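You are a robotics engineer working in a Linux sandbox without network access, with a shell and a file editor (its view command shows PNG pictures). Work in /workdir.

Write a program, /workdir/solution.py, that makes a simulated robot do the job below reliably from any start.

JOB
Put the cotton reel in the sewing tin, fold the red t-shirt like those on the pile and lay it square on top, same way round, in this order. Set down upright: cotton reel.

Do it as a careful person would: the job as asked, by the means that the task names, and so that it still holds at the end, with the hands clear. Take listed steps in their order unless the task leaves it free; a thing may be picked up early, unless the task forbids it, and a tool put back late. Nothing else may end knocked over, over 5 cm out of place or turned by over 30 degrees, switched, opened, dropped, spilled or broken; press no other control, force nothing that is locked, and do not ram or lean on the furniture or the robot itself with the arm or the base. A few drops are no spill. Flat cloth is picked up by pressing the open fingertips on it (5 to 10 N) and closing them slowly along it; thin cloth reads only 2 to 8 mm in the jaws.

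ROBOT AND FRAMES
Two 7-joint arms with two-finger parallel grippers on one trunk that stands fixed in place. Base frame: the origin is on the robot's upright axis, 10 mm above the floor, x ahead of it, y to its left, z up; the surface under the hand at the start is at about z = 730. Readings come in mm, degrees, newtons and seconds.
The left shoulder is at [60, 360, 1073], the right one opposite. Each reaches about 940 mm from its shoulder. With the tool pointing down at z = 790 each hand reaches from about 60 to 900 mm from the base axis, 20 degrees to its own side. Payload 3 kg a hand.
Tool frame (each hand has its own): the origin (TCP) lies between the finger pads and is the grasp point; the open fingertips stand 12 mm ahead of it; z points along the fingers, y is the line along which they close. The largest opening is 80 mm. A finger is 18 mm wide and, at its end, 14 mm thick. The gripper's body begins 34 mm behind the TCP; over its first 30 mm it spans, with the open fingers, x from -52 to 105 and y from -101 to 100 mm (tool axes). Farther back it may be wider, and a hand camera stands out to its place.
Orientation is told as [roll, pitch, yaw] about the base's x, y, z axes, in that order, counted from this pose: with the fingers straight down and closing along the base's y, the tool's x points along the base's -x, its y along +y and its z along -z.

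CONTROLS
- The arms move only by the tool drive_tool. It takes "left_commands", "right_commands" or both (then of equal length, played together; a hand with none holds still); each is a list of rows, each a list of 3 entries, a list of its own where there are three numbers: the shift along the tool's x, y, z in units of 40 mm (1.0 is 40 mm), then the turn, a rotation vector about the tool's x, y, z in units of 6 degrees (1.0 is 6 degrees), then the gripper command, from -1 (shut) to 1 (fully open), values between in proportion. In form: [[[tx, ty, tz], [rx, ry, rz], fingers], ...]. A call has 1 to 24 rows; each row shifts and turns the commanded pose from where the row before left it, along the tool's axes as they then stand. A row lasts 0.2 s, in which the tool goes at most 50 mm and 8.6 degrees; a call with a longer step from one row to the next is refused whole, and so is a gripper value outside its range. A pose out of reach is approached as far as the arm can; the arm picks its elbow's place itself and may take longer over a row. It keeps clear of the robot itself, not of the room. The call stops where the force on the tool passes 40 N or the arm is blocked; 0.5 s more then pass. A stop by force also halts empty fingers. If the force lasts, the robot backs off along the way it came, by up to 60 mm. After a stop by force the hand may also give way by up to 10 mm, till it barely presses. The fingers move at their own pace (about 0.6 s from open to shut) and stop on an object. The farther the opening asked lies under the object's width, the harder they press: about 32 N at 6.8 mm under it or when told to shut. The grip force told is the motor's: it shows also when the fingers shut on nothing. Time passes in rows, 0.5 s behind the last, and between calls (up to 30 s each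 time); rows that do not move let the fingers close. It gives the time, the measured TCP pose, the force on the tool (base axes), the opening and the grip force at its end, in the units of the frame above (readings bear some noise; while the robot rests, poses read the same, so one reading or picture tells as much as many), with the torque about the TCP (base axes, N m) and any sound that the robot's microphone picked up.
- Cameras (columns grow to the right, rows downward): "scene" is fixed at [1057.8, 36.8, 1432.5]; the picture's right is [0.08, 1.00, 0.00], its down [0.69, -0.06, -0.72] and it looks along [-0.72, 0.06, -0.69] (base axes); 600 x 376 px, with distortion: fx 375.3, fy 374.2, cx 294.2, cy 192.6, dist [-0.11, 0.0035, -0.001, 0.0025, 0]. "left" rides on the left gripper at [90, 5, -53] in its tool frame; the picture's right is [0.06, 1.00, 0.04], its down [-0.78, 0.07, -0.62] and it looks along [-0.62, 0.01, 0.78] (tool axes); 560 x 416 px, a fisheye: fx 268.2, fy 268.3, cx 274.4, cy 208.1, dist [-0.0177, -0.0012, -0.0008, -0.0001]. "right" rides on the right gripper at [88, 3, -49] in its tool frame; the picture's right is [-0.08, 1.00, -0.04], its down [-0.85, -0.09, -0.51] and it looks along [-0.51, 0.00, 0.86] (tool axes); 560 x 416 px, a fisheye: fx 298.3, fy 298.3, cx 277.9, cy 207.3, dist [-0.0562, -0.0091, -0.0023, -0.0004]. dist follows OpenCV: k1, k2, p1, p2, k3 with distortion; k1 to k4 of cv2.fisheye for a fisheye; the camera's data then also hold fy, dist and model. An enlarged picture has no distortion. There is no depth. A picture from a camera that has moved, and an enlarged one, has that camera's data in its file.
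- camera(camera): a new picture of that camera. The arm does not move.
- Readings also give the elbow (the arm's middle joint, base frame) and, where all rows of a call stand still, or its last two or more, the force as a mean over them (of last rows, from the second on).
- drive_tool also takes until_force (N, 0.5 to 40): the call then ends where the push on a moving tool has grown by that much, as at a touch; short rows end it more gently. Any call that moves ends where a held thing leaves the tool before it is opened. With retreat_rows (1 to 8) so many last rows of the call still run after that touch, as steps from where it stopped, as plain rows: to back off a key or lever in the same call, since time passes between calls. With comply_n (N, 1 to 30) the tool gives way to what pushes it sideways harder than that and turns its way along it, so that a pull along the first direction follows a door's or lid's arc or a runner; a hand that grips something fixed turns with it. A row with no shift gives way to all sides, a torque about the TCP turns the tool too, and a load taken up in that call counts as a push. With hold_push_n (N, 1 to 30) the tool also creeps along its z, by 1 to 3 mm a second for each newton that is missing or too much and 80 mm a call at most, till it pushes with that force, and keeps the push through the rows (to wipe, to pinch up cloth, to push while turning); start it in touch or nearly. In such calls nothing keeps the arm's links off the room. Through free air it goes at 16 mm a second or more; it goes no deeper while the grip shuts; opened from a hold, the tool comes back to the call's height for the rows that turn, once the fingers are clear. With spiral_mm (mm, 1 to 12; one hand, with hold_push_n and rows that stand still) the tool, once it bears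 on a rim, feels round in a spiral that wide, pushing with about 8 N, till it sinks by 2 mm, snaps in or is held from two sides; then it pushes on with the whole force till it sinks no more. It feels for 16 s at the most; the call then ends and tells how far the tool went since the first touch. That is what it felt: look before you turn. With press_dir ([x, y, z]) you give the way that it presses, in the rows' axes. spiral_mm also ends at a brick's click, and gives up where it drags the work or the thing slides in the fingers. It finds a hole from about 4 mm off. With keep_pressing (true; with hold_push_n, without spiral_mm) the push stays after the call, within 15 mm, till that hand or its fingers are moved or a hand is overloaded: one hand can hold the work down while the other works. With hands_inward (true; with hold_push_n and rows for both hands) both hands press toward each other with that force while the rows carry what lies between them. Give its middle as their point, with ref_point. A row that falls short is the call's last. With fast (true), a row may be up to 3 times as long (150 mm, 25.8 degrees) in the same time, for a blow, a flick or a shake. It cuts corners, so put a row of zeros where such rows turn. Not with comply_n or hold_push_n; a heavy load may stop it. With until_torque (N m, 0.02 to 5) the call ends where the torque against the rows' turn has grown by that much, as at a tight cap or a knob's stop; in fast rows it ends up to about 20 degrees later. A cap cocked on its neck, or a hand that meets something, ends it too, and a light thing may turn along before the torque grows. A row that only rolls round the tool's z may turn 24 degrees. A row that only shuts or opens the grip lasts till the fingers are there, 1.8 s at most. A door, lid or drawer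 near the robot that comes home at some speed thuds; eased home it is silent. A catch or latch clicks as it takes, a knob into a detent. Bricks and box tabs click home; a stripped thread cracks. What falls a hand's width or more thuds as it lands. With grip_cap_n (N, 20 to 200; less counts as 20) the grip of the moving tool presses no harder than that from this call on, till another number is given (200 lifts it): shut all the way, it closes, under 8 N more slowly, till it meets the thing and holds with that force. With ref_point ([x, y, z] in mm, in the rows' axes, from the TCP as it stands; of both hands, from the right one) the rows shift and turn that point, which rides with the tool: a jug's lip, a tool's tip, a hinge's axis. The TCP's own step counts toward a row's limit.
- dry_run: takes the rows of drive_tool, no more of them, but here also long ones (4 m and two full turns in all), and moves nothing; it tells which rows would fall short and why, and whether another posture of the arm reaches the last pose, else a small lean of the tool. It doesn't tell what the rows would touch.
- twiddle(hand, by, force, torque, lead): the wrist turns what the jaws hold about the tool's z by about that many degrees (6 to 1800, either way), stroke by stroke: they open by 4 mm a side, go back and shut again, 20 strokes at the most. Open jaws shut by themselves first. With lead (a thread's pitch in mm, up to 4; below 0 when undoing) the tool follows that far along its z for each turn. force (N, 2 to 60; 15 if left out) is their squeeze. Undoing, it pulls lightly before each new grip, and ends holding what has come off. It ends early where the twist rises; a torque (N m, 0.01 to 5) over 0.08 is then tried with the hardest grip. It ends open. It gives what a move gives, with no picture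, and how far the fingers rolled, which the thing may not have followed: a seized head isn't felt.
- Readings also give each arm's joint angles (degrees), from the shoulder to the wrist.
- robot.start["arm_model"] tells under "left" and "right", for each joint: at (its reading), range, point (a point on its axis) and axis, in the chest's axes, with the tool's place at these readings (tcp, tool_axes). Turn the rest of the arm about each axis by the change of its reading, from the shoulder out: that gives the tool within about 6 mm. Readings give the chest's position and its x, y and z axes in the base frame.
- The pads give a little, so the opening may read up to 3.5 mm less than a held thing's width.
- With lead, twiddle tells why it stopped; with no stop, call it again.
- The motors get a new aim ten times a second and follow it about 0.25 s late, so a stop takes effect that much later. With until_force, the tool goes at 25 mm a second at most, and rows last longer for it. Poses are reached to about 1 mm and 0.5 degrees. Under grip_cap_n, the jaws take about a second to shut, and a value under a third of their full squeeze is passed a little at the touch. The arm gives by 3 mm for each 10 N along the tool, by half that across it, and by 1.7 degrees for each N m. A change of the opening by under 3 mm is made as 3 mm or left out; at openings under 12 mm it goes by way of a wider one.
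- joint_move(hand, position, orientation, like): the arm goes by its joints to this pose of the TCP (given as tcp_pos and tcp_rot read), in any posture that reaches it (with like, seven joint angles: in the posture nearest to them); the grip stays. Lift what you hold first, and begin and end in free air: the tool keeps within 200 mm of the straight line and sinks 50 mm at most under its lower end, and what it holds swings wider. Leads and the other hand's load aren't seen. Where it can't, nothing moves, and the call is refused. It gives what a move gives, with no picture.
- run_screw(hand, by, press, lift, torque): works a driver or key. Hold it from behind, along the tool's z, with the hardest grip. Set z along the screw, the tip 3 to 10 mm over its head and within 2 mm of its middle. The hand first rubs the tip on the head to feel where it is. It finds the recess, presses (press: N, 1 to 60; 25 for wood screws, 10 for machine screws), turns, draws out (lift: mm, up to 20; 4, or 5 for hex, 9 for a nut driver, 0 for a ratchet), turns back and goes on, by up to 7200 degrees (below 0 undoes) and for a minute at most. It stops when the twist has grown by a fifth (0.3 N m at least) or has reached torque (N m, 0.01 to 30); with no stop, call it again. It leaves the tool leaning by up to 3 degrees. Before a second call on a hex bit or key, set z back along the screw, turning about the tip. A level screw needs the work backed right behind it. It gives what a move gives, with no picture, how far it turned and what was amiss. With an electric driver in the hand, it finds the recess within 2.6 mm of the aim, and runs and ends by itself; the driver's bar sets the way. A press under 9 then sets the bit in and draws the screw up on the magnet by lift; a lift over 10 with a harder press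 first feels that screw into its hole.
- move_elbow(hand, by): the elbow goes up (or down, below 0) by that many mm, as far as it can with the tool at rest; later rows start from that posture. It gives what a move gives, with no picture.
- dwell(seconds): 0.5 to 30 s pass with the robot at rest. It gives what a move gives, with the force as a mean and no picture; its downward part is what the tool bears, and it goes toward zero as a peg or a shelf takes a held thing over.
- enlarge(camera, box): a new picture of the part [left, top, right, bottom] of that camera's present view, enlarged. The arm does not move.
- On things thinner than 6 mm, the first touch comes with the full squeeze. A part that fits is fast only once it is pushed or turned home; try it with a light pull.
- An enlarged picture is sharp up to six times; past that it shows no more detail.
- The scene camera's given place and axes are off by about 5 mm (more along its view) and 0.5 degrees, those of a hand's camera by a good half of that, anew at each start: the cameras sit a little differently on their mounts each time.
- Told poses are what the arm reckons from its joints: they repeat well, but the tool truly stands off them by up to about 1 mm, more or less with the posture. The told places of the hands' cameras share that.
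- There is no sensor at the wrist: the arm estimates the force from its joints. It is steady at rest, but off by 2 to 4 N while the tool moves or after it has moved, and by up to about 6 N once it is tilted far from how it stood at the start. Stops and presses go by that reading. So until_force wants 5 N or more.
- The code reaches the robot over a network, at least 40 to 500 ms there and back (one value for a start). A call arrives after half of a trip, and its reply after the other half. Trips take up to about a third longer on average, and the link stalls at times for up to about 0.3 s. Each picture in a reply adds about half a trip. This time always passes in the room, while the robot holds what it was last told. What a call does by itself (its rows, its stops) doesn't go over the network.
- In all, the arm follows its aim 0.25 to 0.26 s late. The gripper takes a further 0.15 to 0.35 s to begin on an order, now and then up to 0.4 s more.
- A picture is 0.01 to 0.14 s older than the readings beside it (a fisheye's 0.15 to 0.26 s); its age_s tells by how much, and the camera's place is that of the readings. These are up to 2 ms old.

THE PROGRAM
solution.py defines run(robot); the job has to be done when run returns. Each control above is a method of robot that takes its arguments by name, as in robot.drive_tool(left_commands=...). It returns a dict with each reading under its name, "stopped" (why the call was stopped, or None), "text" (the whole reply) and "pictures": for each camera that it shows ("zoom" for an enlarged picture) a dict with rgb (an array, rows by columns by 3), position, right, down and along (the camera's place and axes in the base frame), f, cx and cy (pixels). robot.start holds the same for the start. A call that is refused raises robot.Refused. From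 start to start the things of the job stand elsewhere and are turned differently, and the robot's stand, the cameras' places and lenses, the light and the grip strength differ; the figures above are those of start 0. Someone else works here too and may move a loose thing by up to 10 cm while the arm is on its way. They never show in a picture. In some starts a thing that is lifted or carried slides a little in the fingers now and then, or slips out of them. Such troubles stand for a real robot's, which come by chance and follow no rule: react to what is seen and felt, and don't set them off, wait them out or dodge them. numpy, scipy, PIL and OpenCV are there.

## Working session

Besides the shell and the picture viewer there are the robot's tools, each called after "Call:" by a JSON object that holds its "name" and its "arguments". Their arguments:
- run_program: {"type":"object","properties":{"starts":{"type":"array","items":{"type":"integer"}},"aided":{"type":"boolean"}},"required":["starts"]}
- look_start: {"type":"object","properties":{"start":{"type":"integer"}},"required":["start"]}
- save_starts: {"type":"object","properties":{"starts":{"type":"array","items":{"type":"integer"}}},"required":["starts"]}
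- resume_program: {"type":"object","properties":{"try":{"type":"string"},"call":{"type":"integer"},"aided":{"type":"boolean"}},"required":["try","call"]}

Start 0 reads:
clock: 0.0
left_tcp_pos: [496.5, 318.5, 1011.1]
left_tcp_rot: [0.0, 0.0, 0.0]
left_ft_force: [0.0, 0.0, 0.0]
left_torque: [0.0, 0.0, 0.0]
left_gripper_width: 79.9
left_grasp_force: 0.1
left_joint angles: [0.7, -14.3, 4.7, 143.9, 1.5, 50.4, 4.3]
left_elbow: [62.0, 352.9, 1400.1]
right_tcp_pos: [679.7, -111.1, 1039.7]
right_tcp_rot: [0.0, 0.0, 0.0]
right_ft_force: [0.0, 0.0, 0.0]
right_torque: [0.0, 0.0, 0.0]
right_gripper_width: 79.9
right_grasp_force: 0.1
right_joint angles: [18.3, 22.5, 4.2, 92.5, -1.8, 65.1, 22.9]
right_elbow: [245.1, -291.9, 1334.2]
chest position: [0.0, 0.3, 1073.0]
chest axes: [[1.0, 0.0, 0.0], [0.0, 1.0, 0.0], [0.0, 0.0, 1.0]]
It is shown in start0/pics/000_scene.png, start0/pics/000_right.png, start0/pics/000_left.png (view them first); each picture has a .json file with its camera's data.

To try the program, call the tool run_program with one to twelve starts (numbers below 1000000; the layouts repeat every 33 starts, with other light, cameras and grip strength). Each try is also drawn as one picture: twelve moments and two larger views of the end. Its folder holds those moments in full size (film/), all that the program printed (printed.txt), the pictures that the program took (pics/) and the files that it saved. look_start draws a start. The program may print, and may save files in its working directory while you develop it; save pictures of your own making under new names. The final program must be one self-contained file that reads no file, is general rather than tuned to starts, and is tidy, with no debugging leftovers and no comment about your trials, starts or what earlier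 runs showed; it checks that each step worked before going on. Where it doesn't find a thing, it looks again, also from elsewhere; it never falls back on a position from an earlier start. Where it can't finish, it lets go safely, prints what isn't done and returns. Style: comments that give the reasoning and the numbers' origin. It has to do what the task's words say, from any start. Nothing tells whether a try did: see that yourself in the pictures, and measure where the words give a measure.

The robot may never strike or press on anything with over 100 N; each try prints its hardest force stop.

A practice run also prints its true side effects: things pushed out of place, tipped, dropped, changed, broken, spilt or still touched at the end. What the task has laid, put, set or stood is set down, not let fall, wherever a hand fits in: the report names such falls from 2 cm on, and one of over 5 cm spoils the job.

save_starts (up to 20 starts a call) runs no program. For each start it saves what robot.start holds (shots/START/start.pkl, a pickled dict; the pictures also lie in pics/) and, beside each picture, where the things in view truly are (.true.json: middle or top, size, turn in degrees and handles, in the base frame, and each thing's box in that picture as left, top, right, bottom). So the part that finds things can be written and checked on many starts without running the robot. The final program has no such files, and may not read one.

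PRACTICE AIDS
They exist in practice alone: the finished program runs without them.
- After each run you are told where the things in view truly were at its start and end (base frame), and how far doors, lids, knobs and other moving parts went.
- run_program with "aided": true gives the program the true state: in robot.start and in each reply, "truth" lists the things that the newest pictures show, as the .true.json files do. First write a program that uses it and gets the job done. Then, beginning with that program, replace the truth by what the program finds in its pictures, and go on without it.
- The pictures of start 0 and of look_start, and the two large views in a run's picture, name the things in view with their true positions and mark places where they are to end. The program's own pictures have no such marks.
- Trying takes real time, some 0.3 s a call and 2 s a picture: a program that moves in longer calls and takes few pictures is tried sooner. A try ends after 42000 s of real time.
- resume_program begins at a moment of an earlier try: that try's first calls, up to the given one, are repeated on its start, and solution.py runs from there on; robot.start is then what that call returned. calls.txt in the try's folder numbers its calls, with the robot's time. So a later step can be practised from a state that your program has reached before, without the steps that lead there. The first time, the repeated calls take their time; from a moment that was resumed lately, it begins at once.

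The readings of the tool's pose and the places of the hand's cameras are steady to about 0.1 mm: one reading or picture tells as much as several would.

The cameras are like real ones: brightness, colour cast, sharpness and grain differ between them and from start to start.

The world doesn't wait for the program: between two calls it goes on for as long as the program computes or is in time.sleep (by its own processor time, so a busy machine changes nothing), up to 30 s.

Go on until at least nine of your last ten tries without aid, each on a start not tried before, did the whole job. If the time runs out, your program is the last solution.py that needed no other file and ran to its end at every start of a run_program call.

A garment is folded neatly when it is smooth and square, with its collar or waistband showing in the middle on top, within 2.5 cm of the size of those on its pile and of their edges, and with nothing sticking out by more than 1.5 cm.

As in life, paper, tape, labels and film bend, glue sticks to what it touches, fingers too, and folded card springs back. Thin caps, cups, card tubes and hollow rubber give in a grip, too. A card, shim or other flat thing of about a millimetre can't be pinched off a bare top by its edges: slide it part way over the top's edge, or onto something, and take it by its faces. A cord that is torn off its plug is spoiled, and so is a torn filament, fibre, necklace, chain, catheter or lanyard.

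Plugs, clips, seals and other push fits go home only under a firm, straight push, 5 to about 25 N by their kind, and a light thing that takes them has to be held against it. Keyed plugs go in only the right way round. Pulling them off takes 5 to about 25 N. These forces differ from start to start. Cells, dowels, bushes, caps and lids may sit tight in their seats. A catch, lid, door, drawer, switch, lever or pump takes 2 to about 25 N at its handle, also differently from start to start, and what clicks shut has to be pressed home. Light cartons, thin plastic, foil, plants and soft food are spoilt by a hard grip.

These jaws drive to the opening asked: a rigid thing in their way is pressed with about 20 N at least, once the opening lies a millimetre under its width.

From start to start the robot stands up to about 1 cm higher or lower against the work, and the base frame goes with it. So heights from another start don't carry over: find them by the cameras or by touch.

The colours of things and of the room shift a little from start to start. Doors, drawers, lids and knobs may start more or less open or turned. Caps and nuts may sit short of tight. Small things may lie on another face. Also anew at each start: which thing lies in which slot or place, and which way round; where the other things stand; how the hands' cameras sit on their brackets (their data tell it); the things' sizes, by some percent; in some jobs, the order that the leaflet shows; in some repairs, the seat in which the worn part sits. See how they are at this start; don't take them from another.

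```bash
cd /workdir; ls -laR . | head -50; cat start0/pics/*.json; nproc; python3 -V
```

```text
.:
total 16
drwxr-xr-x  4 agent agent 4096 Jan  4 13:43 .
drwxr-xr-x 22 root  root  4096 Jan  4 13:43 ..
drwxr-xr-x  2 agent agent 4096 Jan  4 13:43 pics
drwxr-xr-x  3 agent agent 4096 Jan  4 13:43 start0

./pics:
total 8
drwxr-xr-x 2 agent agent 4096 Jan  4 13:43 .
drwxr-xr-x 4 agent agent 4096 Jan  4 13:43 ..

./start0:
total 12
drwxr-xr-x 3 agent agent 4096 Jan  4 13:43 .
drwxr-xr-x 4 agent agent 4096 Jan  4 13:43 ..
drwxr-xr-x 2 agent agent 4096 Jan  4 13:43 pics

./start0/pics:
total 944
drwxr-xr-x 2 agent agent   4096 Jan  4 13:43 .
drwxr-xr-x 3 agent agent   4096 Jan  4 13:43 ..
-rw-r--r-- 1 agent agent    275 Jan  1  1970 000_left.json
-rw-r--r-- 1 agent agent 353356 Jan  1  1970 000_left.png
-rw-r--r-- 1 agent agent    275 Jan  1  1970 000_right.json
-rw-r--r-- 1 agent agent 287081 Jan  1  1970 000_right.png
-rw-r--r-- 1 agent agent    270 Jan  1  1970 000_scene.json
-rw-r--r-- 1 agent agent 298508 Jan  1  1970 000_scene.png
{"position": [405.9, 323.5, 1063.7], "right": [-0.0606, 0.9974, -0.0395], "down": [0.7822, 0.072, 0.6189], "along": [0.6201, 0.0065, -0.7845], "f": 268.2, "cx": 274.4, "cy": 208.1, "fy": 268.3, "dist": [-0.0177, -0.0012, -0.0008, -0.0001], "model": "fisheye", "age_s": 0.236}{"position": [591.9, -108.1, 1088.6], "right": [0.0785, 0.996, 0.043], "down": [0.8546, -0.0894, 0.5116], "along": [0.5134, -0.0034, -0.8581], "f": 298.3, "cx": 277.9, "cy": 207.3, "fy": 298.3, "dist": [-0.0562, -0.0091, -0.0023, -0.0004], "model": "fisheye", "age_s": 0.226}{"position": [1057.8, 36.8, 1432.5], "right": [0.0798, 0.9968, 0.0], "down": [0.6869, -0.055, -0.7246], "along": [-0.7223, 0.0578, -0.6891], "f": 375.3, "cx": 294.2, "cy": 192.6, "fy": 374.2, "dist": [-0.11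, 0.0035, -0.001, 0.0025, 0], "model": "radial", "age_s": 0.045}2
Python 3.13.15
```

View /workdir/start0/pics/000_scene.png

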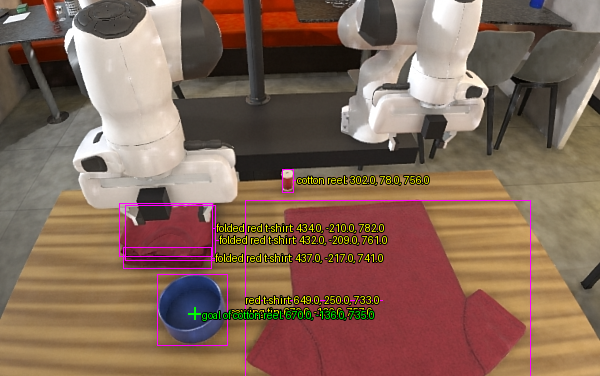

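View /workdir/start0/pics/000_right.png

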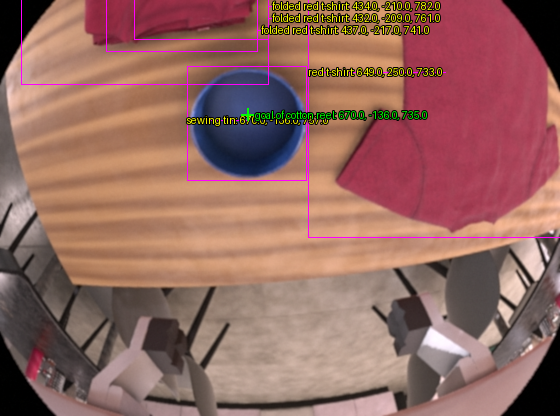

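View /workdir/start0/pics/000_left.png

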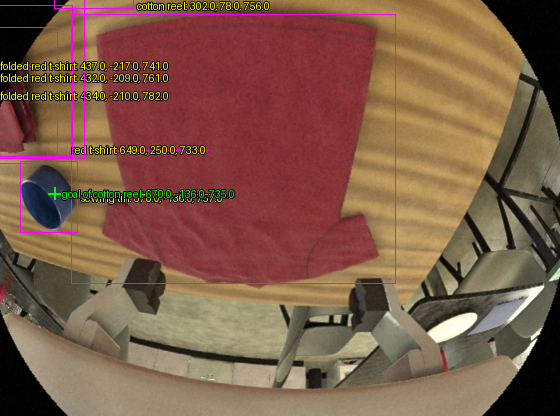

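Call:
{"name": "save_starts", "arguments": {"starts": [0,1,2,3,4,5,6,7,8,9,10,11,12,13,14,15,16,17,18,19]}}

```text
shots/0: start.pkl, pics/000_scene.true.json, pics/000_right.true.json, pics/000_left.true.json
shots/1: start.pkl, pics/000_scene.true.json, pics/000_right.true.json, pics/000_left.true.json
shots/2: start.pkl, pics/000_scene.true.json, pics/000_right.true.json, pics/000_left.true.json
shots/3: start.pkl, pics/000_scene.true.json, pics/000_right.true.json, pics/000_left.true.json
shots/4: start.pkl, pics/000_scene.true.json, pics/000_right.true.json, pics/000_left.true.json
shots/5: start.pkl, pics/000_scene.true.json, pics/000_right.true.json, pics/000_left.true.json
shots/6: start.pkl, pics/000_scene.true.json, pics/000_right.true.json, pics/000_left.true.json
shots/7: start.pkl, pics/000_scene.true.json, pics/000_right.true.json, pics/000_left.true.json
shots/8: start.pkl, pics/000_scene.true.json, pics/000_right.true.json, pics/000_left.true.json
shots/9: start.pkl, pics/000_scene.true.json, pics/000_right.true.json, pics/000_left.true.json
shots/10: start.pkl, pics/000_scene.true.json, pics/000_right.true.json, pics/000_left.true.json
shots/11: start.pkl, pics/000_scene.true.json, pics/000_right.true.json, pics/000_left.true.json
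shots/12: start.pkl, pics/000_scene.true.json, pics/000_right.true.json, pics/000_left.true.json
shots/13: start.pkl, pics/000_scene.true.json, pics/000_right.true.json, pics/000_left.true.json
shots/14: start.pkl, pics/000_scene.true.json, pics/000_right.true.json, pics/000_left.true.json
shots/15: start.pkl, pics/000_scene.true.json, pics/000_right.true.json, pics/000_left.true.json
shots/16: start.pkl, pics/000_scene.true.json, pics/000_right.true.json, pics/000_left.true.json
shots/17: start.pkl, pics/000_scene.true.json, pics/000_right.true.json, pics/000_left.true.json
shots/18: start.pkl, pics/000_scene.true.json, pics/000_right.true.json, pics/000_left.true.json
shots/19: start.pkl, pics/000_scene.true.json, pics/000_right.true.json, pics/000_left.true.json
```

Call:
{"name": "look_start", "arguments": {"start": 1}}

```text
clock: 0.0
left_tcp_pos: [607.5, 313.8, 979.3]
left_tcp_rot: [0.0, 0.1, 0.1]
left_ft_force: [0.0, 0.0, 0.0]
left_torque: [0.0, 0.0, 0.0]
left_gripper_width: 79.9
left_grasp_force: 0.1
left_joint angles: [5.5, 6.6, -0.7, 124.6, 0.1, 48.8, 4.9]
left_elbow: [178.0, 349.9, 1376.9]
right_tcp_pos: [562.5, -111.7, 1086.5]
right_tcp_rot: [0.0, 0.0, 0.0]
right_ft_force: [0.0, 0.0, 0.0]
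right_torque: [0.0, 0.0, 0.0]
right_gripper_width: 79.9
right_grasp_force: 0.0
right_joint angles: [22.2, 1.5, 4.1, 114.3, -0.1, 64.2, 26.3]
right_elbow: [141.9, -319.9, 1387.1]
chest position: [0.1, -0.1, 1073.0]
chest axes: [[1.0, -0.0001, 0.0], [0.0001, 1.0, 0.0], [0.0, 0.0, 1.0]]
pictures: runs/002_start1/pics/000_scene.png, runs/002_start1/pics/000_right.png, runs/002_start1/pics/000_left.png
```

```bash
cd /workdir; cat shots/0/pics/000_scene.true.json; echo; cat shots/1/pics/000_scene.true.json; python3 -c "
import pickle
d=pickle.load(open('shots/0/start.pkl','rb'))
for k,v in d.items():
    if k!='pictures': print(k,v)
for k,v in d['pictures'].items(): print(k,{a:(b if a!='rgb' else b.shape) for a,b in v.items()})
"
python3 -c "
from PIL import Image
W=Image.new('RGB',(600*3,376*4))
for i in range(12):
    W.paste(Image.open(f'shots/{i}/pics/000_scene.png'),(600*(i%3),376*(i//3)))
W.save('pics/m0.png')
W=Image.new('RGB',(600*3,376*3))
for i in range(8):
    W.paste(Image.open(f'shots/{i+12}/pics/000_scene.png'),(600*(i%3),376*(i//3)))
W.save('pics/m1.png')
"; pip list 2>/dev/null
```

```text
{"time_s": 0.0, "things": [{"name": "cotton reel", "centre": [302.0, 78.0, 756.0], "size": [30.0, 30.0, 51.0], "yaw": 178.0, "tilt": 0, "foot_top_z": [730.0, 782.0], "box": [282, 169, 293, 192]}, {"name": "sewing tin", "top": [670.0, -136.0, 735.0], "size": [89.0, 89.0], "yaw": -11.0}, {"name": "red t-shirt", "centre": [649.0, 250.0, 733.0], "corners": [[772.0, 527.0, 733.0], [387.0, 428.0, 733.0], [392.0, 64.0, 732.0], [781.0, -22.0, 733.0]], "top_z": 738.0, "own_corners": [[392.0, 64.0, 732.0], [387.0, 428.0, 733.0], [772.0, 527.0, 733.0], [781.0, -22.0, 733.0]], "lies_open": 1.0, "neck": [873.0, 254.0, 732.0], "box": [245, 200, 530, 404]}, {"name": "sewing tin", "centre":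 [670.0, -136.0, 757.0], "size": [125.0, 125.0, 54.0], "yaw": -11.0, "tilt": 0, "foot_top_z": [730.0, 784.0], "box": [157, 274, 227, 345]}, {"name": "folded red t-shirt", "centre": [434.0, -210.0, 782.0], "size": [215.0, 244.0, 21.0], "yaw": -91.0, "tilt": 0, "foot_top_z": [772.0, 792.0], "box": [119, 203, 212, 256]}, {"name": "folded red t-shirt", "centre": [432.0, -209.0, 761.0], "size": [215.0, 244.0, 21.0], "yaw": -90.0, "tilt": 0, "foot_top_z": [749.0, 773.0], "box": [125, 205, 215, 260]}, {"name": "folded red t-shirt", "centre": [437.0, -217.0, 741.0], "size": [215.0, 244.0, 21.0], "yaw": -93.0, "tilt": 0, "foot_top_z": [729.0, 752.0], "box": [123, 247, 211, 268]}]}
{"time_s": 0.0, "things": [{"name": "cotton reel", "centre": [342.0, -21.0, 769.0], "size": [33.0, 33.0, 49.0], "yaw": 152.0, "tilt": 0, "foot_top_z": [745.0, 794.0], "box": [254, 233, 271, 259]}, {"name": "sewing tin", "top": [673.0, -219.0, 749.0], "size": [83.0, 83.0], "yaw": -19.0}, {"name": "red t-shirt", "centre": [579.0, 242.0, 747.0], "corners": [[680.0, 527.0, 748.0], [303.0, 399.0, 748.0], [337.0, 36.0, 747.0], [730.0, -20.0, 748.0]], "top_z": 752.0, "own_corners": [[337.0, 36.0, 747.0], [303.0, 399.0, 748.0], [680.0, 527.0, 748.0], [730.0, -20.0, 748.0]], "lies_open": 1.0, "neck": [802.0, 262.0, 747.0], "box": [237, 120, 426, 235]}, {"name": "folded red t-shirt", "centre": [440.0, -224.0, 797.0], "size": [215.0, 244.0, 21.0], "yaw": -80.0, "tilt": 0, "foot_top_z": [787.0, 807.0], "box": [256, 258, 400, 369]}, {"name": "folded red t-shirt", "centre": [441.0, -219.0, 776.0], "size": [215.0, 244.0, 21.0], "yaw": -79.0, "tilt": 0, "foot_top_z": [764.0, 788.0], "box": [254, 291, 396, 377]}, {"name": "sewing tin", "centre": [673.0, -219.0, 770.0], "size": [117.0, 117.0, 50.0], "yaw": -19.0, "tilt":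 0, "foot_top_z": [745.0, 795.0], "box": [405, 265, 471, 330]}, {"name": "folded red t-shirt", "centre": [449.0, -226.0, 755.0], "size": [215.0, 244.0, 21.0], "yaw": -82.0, "tilt": 0, "foot_top_z": [743.0, 767.0], "box": [273, 343, 397, 383]}]}stopped None
text clock: 0.0
left_tcp_pos: [496.5, 318.5, 1011.1]
left_tcp_rot: [0.0, 0.0, 0.0]
left_ft_force: [0.0, 0.0, 0.0]
left_torque: [0.0, 0.0, 0.0]
left_gripper_width: 79.9
left_grasp_force: 0.1
left_joint angles: [0.7, -14.3, 4.7, 143.9, 1.5, 50.4, 4.3]
left_elbow: [62.0, 352.9, 1400.1]
right_tcp_pos: [679.7, -111.1, 1039.7]
right_tcp_rot: [0.0, 0.0, 0.0]
right_ft_force: [0.0, 0.0, 0.0]
right_torque: [0.0, 0.0, 0.0]
right_gripper_width: 79.9
right_grasp_force: 0.1
right_joint angles: [18.3, 22.5, 4.2, 92.5, -1.8, 65.1, 22.9]
right_elbow: [245.1, -291.9, 1334.2]
chest position: [0.0, 0.3, 1073.0]
chest axes: [[1.0, 0.0, 0.0], [0.0, 1.0, 0.0], [0.0, 0.0, 1.0]]
clock 0.0
left_tcp_pos [496.5, 318.5, 1011.1]
left_tcp_rot [0.0, 0.0, 0.0]
left_ft_force [0.0, 0.0, 0.0]
left_torque [0.0, 0.0, 0.0]
left_gripper_width 79.9
left_grasp_force 0.1
left_joint angles [0.7, -14.3, 4.7, 143.9, 1.5, 50.4, 4.3]
left_elbow [62.0, 352.9, 1400.1]
right_tcp_pos [679.7, -111.1, 1039.7]
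right_tcp_rot [0.0, 0.0, 0.0]
right_ft_force [0.0, 0.0, 0.0]
right_torque [0.0, 0.0, 0.0]
right_gripper_width 79.9
right_grasp_force 0.1
right_joint angles [18.3, 22.5, 4.2, 92.5, -1.8, 65.1, 22.9]
right_elbow [245.1, -291.9, 1334.2]
chest position [0.0, 0.3, 1073.0]
chest axes [[1.0, 0.0, 0.0], [0.0, 1.0, 0.0], [0.0, 0.0, 1.0]]
arm_model {'left': {'at': [0.72, -14.26, 4.68, 143.87, 1.49, 50.37, 4.3], 'range': [[-164.0, 164.0], [-99.0, 99.0], [-164.0, 164.0], [6.0, 174.0], [-164.0, 164.0], [-33.0, 179.0], [-209.0, 119.0]], 'point': [[60.0, 360.0, 0.0], [60.0, 360.0, 0.0], [-17.8, 361.0, 306.3], [61.8, 353.3, 326.5], [408.9, 325.0, 145.0], [408.9, 325.0, 145.0], [496.6, 318.4, 38.0]], 'axis': [[0.0, 0.0, -1.0], [0.0126, 0.9999, 0.0], [0.2463, -0.0031, -0.9692], [0.0916, 0.9956, 0.0201], [-0.7678, 0.0577, 0.6381], [0.075, 0.9972, 0.0], [0.0004, 0.0, 1.0]], 'slides': [False, False, False, False, False, False, False], 'tcp': [496.6, 318.4, -62.0], 'tool_axes': [[-1.0, 0.0, 0.0004], [0.0, 1.0, 0.0], [-0.0004, 0.0, -1.0]]}, 'right': {'at': [18.34, 22.47, 4.18, 92.49, -1.79, 65.08, 22.93], 'range': [[-164.0, 164.0], [-99.0, 99.0], [-164.0, 164.0], [6.0, 174.0], [-164.0, 164.0], [-33.0, 179.0], [-209.0, 119.0]], 'point': [[60.0, -360.0, 0.0], [60.0, -360.0, 0.0], [174.6, -322.0, 292.0], [244.9, -292.4, 260.6], [598.6, -145.4, 173.7], [598.6, -145.4, 173.7], [679.7, -111.1, 66.7]], 'axis': [[0.0, 0.0, 1.0], [-0.3146, 0.9492, 0.0], [0.3628, 0.1203, 0.9241], [-0.3778, 0.9255, 0.0279], [0.8353, 0.3536, -0.421], [-0.3901, 0.9208, -0.0005], [0.0005, -0.0003, -1.0]], 'slides': [False, False, False, False, False, False, False], 'tcp': [679.8, -111.1, -33.3], 'tool_axes': [[-1.0, -0.0004, -0.0005], [-0.0004, 1.0, -0.0003], [0.0005, -0.0003, -1.0]]}}
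scene {'position': array([1057.8,   36.8, 1432.5]), 'right': array([0.0798, 0.9968, 0.    ]), 'down': array([ 0.6869, -0.055 , -0.7246]), 'along': array([-0.7223,  0.0578, -0.6891]), 'f': 375.3, 'cx': 294.2, 'cy': 192.6, 'fy': 374.2, 'dist': array([-0.11  ,  0.0035, -0.001 ,  0.0025,  0.    ]), 'model': 'radial', 'age_s': 0.045, 'rgb': (376, 600, 3)}
right {'position': array([ 591.9, -108.1, 1088.6]), 'right': array([0.0785, 0.996 , 0.043 ]), 'down': array([ 0.8546, -0.0894,  0.5116]), 'along': array([ 0.5134, -0.0034, -0.8581]), 'f': 298.3, 'cx': 277.9, 'cy': 207.3, 'fy': 298.3, 'dist': array([-0.0562, -0.0091, -0.0023, -0.0004]), 'model': 'fisheye', 'age_s': 0.226, 'rgb': (416, 560, 3)}
left {'position': array([ 405.9,  323.5, 1063.7]), 'right': array([-0.0606,  0.9974, -0.0395]), 'down': array([0.7822, 0.072 , 0.6189]), 'along': array([ 0.6201,  0.0065, -0.7845]), 'f': 268.2, 'cx': 274.4, 'cy': 208.1, 'fy': 268.3, 'dist': array([-0.0177, -0.0012, -0.0008, -0.0001]), 'model': 'fisheye', 'age_s': 0.236, 'rgb': (416, 560, 3)}
```

View /workdir/pics/m0.png

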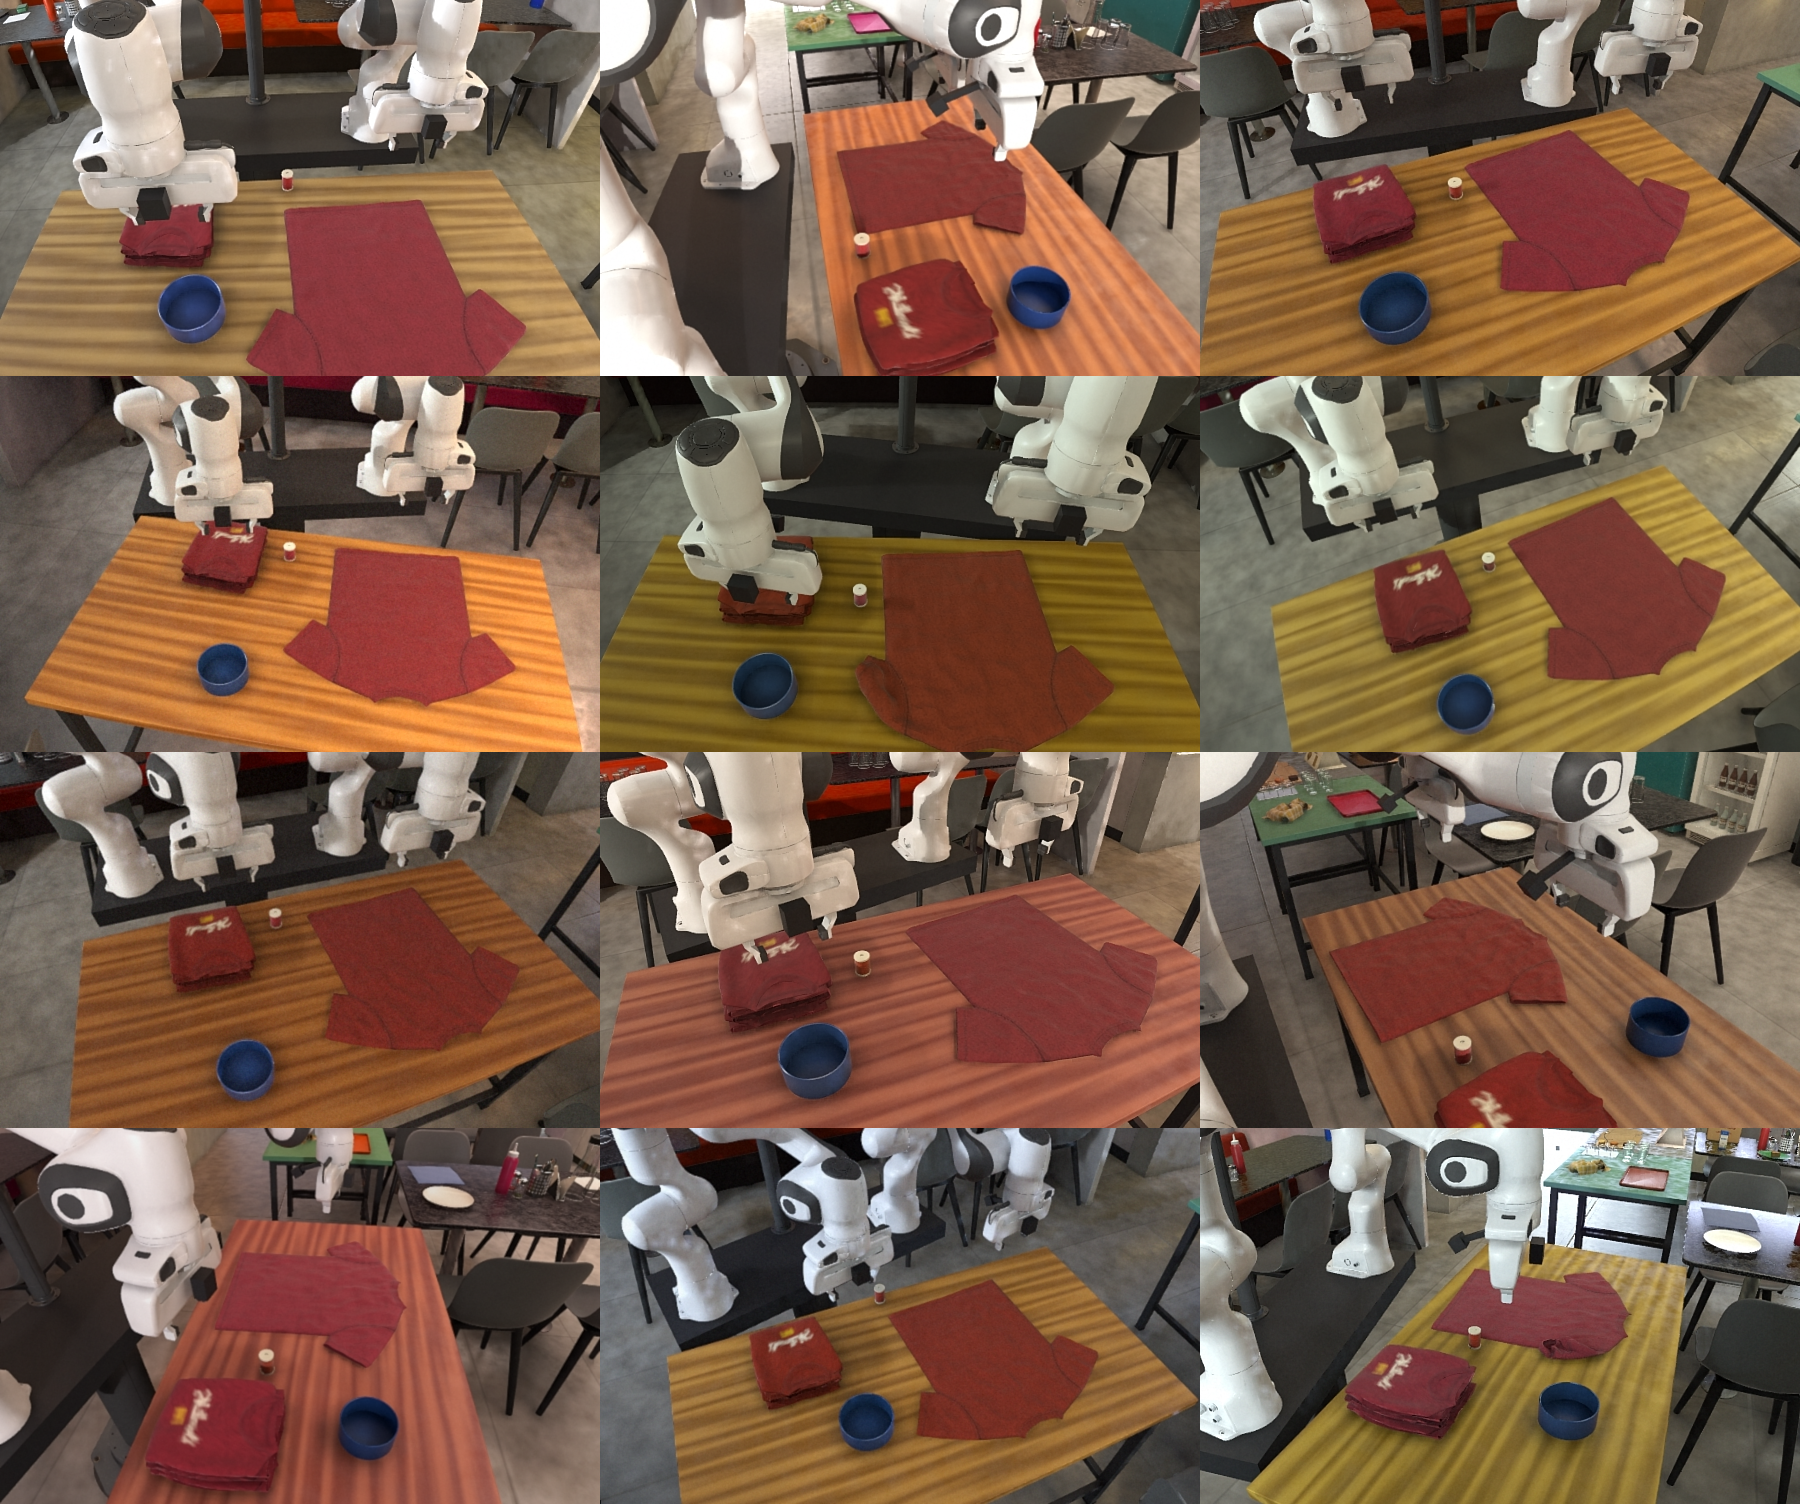

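Call:
{"name": "save_starts", "arguments": {"starts": [20,21,22,23,24,25,26,27,28,29,30,31,32,33,34,35,36,37,38,39]}}

```text
shots/20: start.pkl, pics/000_scene.true.json, pics/000_right.true.json, pics/000_left.true.json
shots/21: start.pkl, pics/000_scene.true.json, pics/000_right.true.json, pics/000_left.true.json
shots/22: start.pkl, pics/000_scene.true.json, pics/000_right.true.json, pics/000_left.true.json
shots/23: start.pkl, pics/000_scene.true.json, pics/000_right.true.json, pics/000_left.true.json
shots/24: start.pkl, pics/000_scene.true.json, pics/000_right.true.json, pics/000_left.true.json
shots/25: start.pkl, pics/000_scene.true.json, pics/000_right.true.json, pics/000_left.true.json
shots/26: start.pkl, pics/000_scene.true.json, pics/000_right.true.json, pics/000_left.true.json
shots/27: start.pkl, pics/000_scene.true.json, pics/000_right.true.json, pics/000_left.true.json
shots/28: start.pkl, pics/000_scene.true.json, pics/000_right.true.json, pics/000_left.true.json
shots/29: start.pkl, pics/000_scene.true.json, pics/000_right.true.json, pics/000_left.true.json
shots/30: start.pkl, pics/000_scene.true.json, pics/000_right.true.json, pics/000_left.true.json
shots/31: start.pkl, pics/000_scene.true.json, pics/000_right.true.json, pics/000_left.true.json
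shots/32: start.pkl, pics/000_scene.true.json, pics/000_right.true.json, pics/000_left.true.json
shots/33: start.pkl, pics/000_scene.true.json, pics/000_right.true.json, pics/000_left.true.json
shots/34: start.pkl, pics/000_scene.true.json, pics/000_right.true.json, pics/000_left.true.json
shots/35: start.pkl, pics/000_scene.true.json, pics/000_right.true.json, pics/000_left.true.json
shots/36: start.pkl, pics/000_scene.true.json, pics/000_right.true.json, pics/000_left.true.json
shots/37: start.pkl, pics/000_scene.true.json, pics/000_right.true.json, pics/000_left.true.json
shots/38: start.pkl, pics/000_scene.true.json, pics/000_right.true.json, pics/000_left.true.json
shots/39: start.pkl, pics/000_scene.true.json, pics/000_right.true.json, pics/000_left.true.json
```

```bash
cd /workdir; python3 -c "
import json,pickle,numpy as np
for i in range(40):
    th={}
    for c in ('scene','left','right'):
        for t in json.load(open(f'shots/{i}/pics/000_{c}.true.json'))['things']:
            k=t['name']+('_top' if 'top' in t else '')
            if t['name'].startswith('folded'): k+=str(t['centre'][2])
            th[k]=t
    s=th['red t-shirt']; r=th.get('cotton reel'); tin=th['sewing tin']; p=[th[k] for k in sorted(th) if k.startswith('folded')]
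    oc=np.array(s['own_corners']); hm=(oc[0]+oc[1])/2; d=np.array(s['neck'])-hm
    print(i,'hem',hm[:2],'w %.0f L %.0f span %.0f yaw %.0f'%(np.linalg.norm(oc[0]-oc[1]),np.linalg.norm(d),np.linalg.norm(oc[2]-oc[3]),np.degrees(np.arctan2(d[1],d[0]))),'h',s['top_z']-tin['foot_top_z'][0],s['lies_open'],'| reel',r and (r['centre'][:2],r['size'][1:],r['tilt']),'| tin',tin['centre'][:2],tin['size'][1:],tin['foot_top_z'][0],'| pile',len(p),p[-1]['centre'][:2],p[-1]['size'],p[-1]['yaw'], [k for k in th if not k.startswith(('folded','red t','sewing','cotton'))])
" | sed 's/\.0//g'
python3 -c "
from PIL import Image
W=Image.new('RGB',(450*4,282*6))
for i in range(24):
    W.paste(Image.open(f'shots/{i+12}/pics/000_scene.png').resize((450,282)),(450*(i%4),282*(i//4)))
W.save('pics/m1.png')
"
```

```text
0 hem [389.5 246. ] w 364 L 484 span 549 yaw 1 h 8 1 | reel ([302, 78], [30, 51], 0) | tin [670, -136] [125, 54] 730 | pile 3 [434, -210] [215, 244, 21] -91 []
1 hem [320.  217.5] w 365 L 484 span 549 yaw 5 h 7 1 | reel ([342, -21], [33, 49], 0) | tin [673, -219] [117, 50] 745 | pile 3 [440, -224] [215, 244, 21] -80 []
2 hem [320.  176.5] w 364 L 484 span 549 yaw 15 h 8 1 | reel ([467, -39], [34, 45], 0) | tin [766, -201] [128, 46] 734 | pile 3 [491, -264] [215, 244, 21] -76 []
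3 hem [432.  331.5] w 365 L 484 span 548 yaw -10 h 7 1 | reel ([422, 16], [33, 44], 0) | tin [813, -153] [115, 48] 750 | pile 3 [425, -160] [215, 244, 21] -105 []
4 hem [292.5 185. ] w 362 L 481 span 495 yaw 12 h 31 1 | reel ([476, -16], [30, 48], 0) | tin [721, -152] [117, 50] 738 | pile 3 [463, -232] [215, 244, 21] -78 []
5 hem [400.5 236.5] w 364 L 484 span 548 yaw 8 h 8 1 | reel ([482, -18], [32, 45], 0) | tin [814, -182] [117, 51] 731 | pile 3 [529, -209] [215, 244, 21] -89 []
6 hem [355.5 314. ] w 365 L 483 span 549 yaw 3 h 7 1 | reel ([370, 37], [33, 47], 0) | tin [780, -131] [115, 47] 731 | pile 3 [425, -155] [215, 244, 21] -90 []
7 hem [425.  215.5] w 364 L 484 span 549 yaw -5 h 8 1 | reel ([479, -124], [33, 45], 0) | tin [658, -310] [116, 53] 744 | pile 3 [411, -299] [215, 244, 21] -99 []
8 hem [333.5 209. ] w 364 L 484 span 549 yaw -0 h 7 1 | reel ([448, -93], [32, 45], 0) | tin [796, -247] [115, 53] 739 | pile 3 [452, -284] [215, 244, 21] -89 []
9 hem [331.  219.5] w 365 L 483 span 549 yaw 13 h 7 1 | reel ([550, -40], [32, 51], 0) | tin [795, -135] [111, 48] 732 | pile 3 [528, -228] [215, 244, 21] -76 []
10 hem [455.5 232. ] w 364 L 484 span 549 yaw -10 h 8 1 | reel ([349, 73], [32, 52], 0) | tin [689, -197] [128, 50] 735 | pile 3 [425, -250] [215, 244, 21] -101 []
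11 hem [383.5 202.5] w 364 L 482 span 443 yaw -7 h 35 1 | reel ([490, -30], [31, 49], 0) | tin [733, -248] [122, 49] 746 | pile 3 [401, -245] [215, 244, 21] -97 []
12 hem [365.  48.] w 365 L 484 span 548 yaw 3 h 7 1 | reel ([262, -103], [29, 49], 0) | tin [695, -387] [119, 49] 733 | pile 3 [371, -388] [215, 244, 21] -101 []
13 hem [260.  300.5] w 365 L 484 span 549 yaw 16 h 7 1 | reel ([302, 31], [32, 50], 0) | tin [666, -46] [124, 48] 748 | pile 3 [438, -116] [215, 244, 21] -82 []
14 hem [447.5 270.5] w 366 L 484 span 550 yaw 7 h 8 1 | reel ([398, 35], [32, 48], 0) | tin [692, -231] [112, 54] 733 | pile 3 [470, -194] [215, 244, 21] -101 []
15 hem [340. 148.] w 365 L 483 span 549 yaw -4 h 8 1 | reel ([330, -101], [33, 45], 0) | tin [647, -305] [113, 47] 731 | pile 3 [379, -322] [215, 244, 21] -102 []
16 hem [278.5 346. ] w 365 L 484 span 549 yaw 8 h 8 1 | reel ([423, 63], [30, 52], 0) | tin [723, -38] [129, 52] 737 | pile 3 [437, -120] [215, 244, 21] -80 []
17 hem [394. 207.] w 363 L 481 span 423 yaw -7 h 36 1 | reel ([445, -20], [33, 48], 0) | tin [795, -255] [124, 47] 744 | pile 3 [415, -234] [215, 244, 21] -100 []
18 hem [255.5 311. ] w 365 L 484 span 550 yaw 4 h 7 1 | reel ([282, 42], [33, 47], 0) | tin [659, -83] [126, 51] 750 | pile 3 [387, -170] [215, 244, 21] -89 []
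19 hem [451.  298.5] w 365 L 483 span 549 yaw -2 h 8 1 | reel ([502, -13], [32, 49], 0) | tin [744, -137] [120, 51] 730 | pile 3 [464, -189] [215, 244, 21] -103 []
20 hem [269.  237.5] w 365 L 483 span 549 yaw 10 h 7 1 | reel ([426, -7], [31, 50], 0) | tin [631, -43] [117, 49] 745 | pile 3 [417, -181] [215, 244, 21] -84 []
21 hem [435.5 284. ] w 300 L 402 span 548 yaw -11 h 32 0.98 | reel ([325, 13], [32, 49], 0) | tin [736, -234] [125, 51] 739 | pile 3 [397, -204] [215, 244, 21] -103 []
22 hem [322.5 118.5] w 365 L 478 span 534 yaw 2 h 18 1 | reel ([275, -65], [32, 45], 0) | tin [690, -250] [123, 51] 739 | pile 3 [424, -286] [215, 244, 21] -95 []
23 hem [359.  138.5] w 365 L 484 span 549 yaw -1 h 7 1 | reel ([360, -77], [33, 45], 0) | tin [728, -256] [128, 49] 737 | pile 3 [425, -292] [215, 244, 21] -92 []
24 hem [310.5 216.5] w 366 L 473 span 537 yaw 14 h 15 1 | reel ([325, 26], [31, 45], 0) | tin [732, -144] [123, 46] 750 | pile 3 [498, -213] [215, 244, 21] -83 []
25 hem [357.5 164. ] w 365 L 483 span 549 yaw 4 h 8 1 | reel ([385, -105], [33, 48], 0) | tin [766, -247] [125, 54] 745 | pile 3 [485, -293] [215, 244, 21] -91 []
26 hem [454.5 290. ] w 365 L 483 span 548 yaw -11 h 8 1 | reel ([418, -45], [30, 52], 0) | tin [737, -197] [127, 53] 741 | pile 3 [446, -209] [215, 244, 21] -107 []
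27 hem [364.  233.5] w 364 L 484 span 549 yaw 18 h 7 1 | reel ([492, 10], [31, 52], 0) | tin [801, -145] [113, 54] 748 | pile 3 [580, -216] [215, 244, 21] -84 []
28 hem [360.  242.5] w 365 L 484 span 549 yaw -5 h 8 1 | reel ([424, -54], [31, 51], 0) | tin [631, -311] [128, 54] 742 | pile 3 [390, -261] [215, 244, 21] -101 []
29 hem [409. 196.] w 365 L 483 span 549 yaw -7 h 7 1 | reel ([510, -66], [31, 48], 0) | tin [731, -204] [129, 53] 745 | pile 3 [421, -230] [215, 244, 21] -99 []
30 hem [340.5 251.5] w 365 L 484 span 549 yaw -2 h 8 1 | reel ([338, -13], [34, 45], 0) | tin [675, -182] [126, 49] 730 | pile 3 [392, -238] [215, 244, 21] -95 []
31 hem [321. 207.] w 364 L 484 span 548 yaw 12 h 7 1 | reel ([347, -14], [29, 47], 0) | tin [811, -106] [119, 48] 742 | pile 3 [486, -204] [215, 244, 21] -75 []
32 hem [337.  135.5] w 365 L 484 span 549 yaw -1 h 8 1 | reel ([361, -143], [30, 47], 0) | tin [687, -246] [126, 47] 731 | pile 3 [390, -323] [215, 244, 21] -91 []
33 hem [389.5 246. ] w 364 L 484 span 549 yaw 1 h 8 1 | reel ([302, 78], [30, 51], 0) | tin [670, -136] [125, 54] 730 | pile 3 [434, -210] [215, 244, 21] -91 []
34 hem [320.  217.5] w 365 L 484 span 549 yaw 5 h 7 1 | reel ([342, -21], [33, 49], 0) | tin [673, -219] [117, 50] 745 | pile 3 [440, -224] [215, 244, 21] -80 []
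35 hem [320.  176.5] w 364 L 484 span 549 yaw 15 h 8 1 | reel ([467, -39], [34, 45], 0) | tin [766, -201] [128, 46] 734 | pile 3 [491, -264] [215, 244, 21] -76 []
36 hem [432.  331.5] w 365 L 484 span 548 yaw -10 h 7 1 | reel ([422, 16], [33, 44], 0) | tin [813, -153] [115, 48] 750 | pile 3 [425, -160] [215, 244, 21] -105 []
37 hem [292.5 185. ] w 362 L 481 span 495 yaw 12 h 31 1 | reel ([476, -16], [30, 48], 0) | tin [721, -152] [117, 50] 738 | pile 3 [463, -232] [215, 244, 21] -78 []
38 hem [400.5 236.5] w 364 L 484 span 548 yaw 8 h 8 1 | reel ([482, -18], [32, 45], 0) | tin [814, -182] [117, 51] 731 | pile 3 [529, -209] [215, 244, 21] -89 []Traceback (most recent call last):
  File "<string>", line 10, in <module>
    s=th['red t-shirt']; r=th.get('cotton reel'); tin=th['sewing tin']; p=[th[k] for k in sorted(th) if k.startswith('folded')]
                                                      ~~^^^^^^^^^^^^^^
KeyError: 'sewing tin'
```

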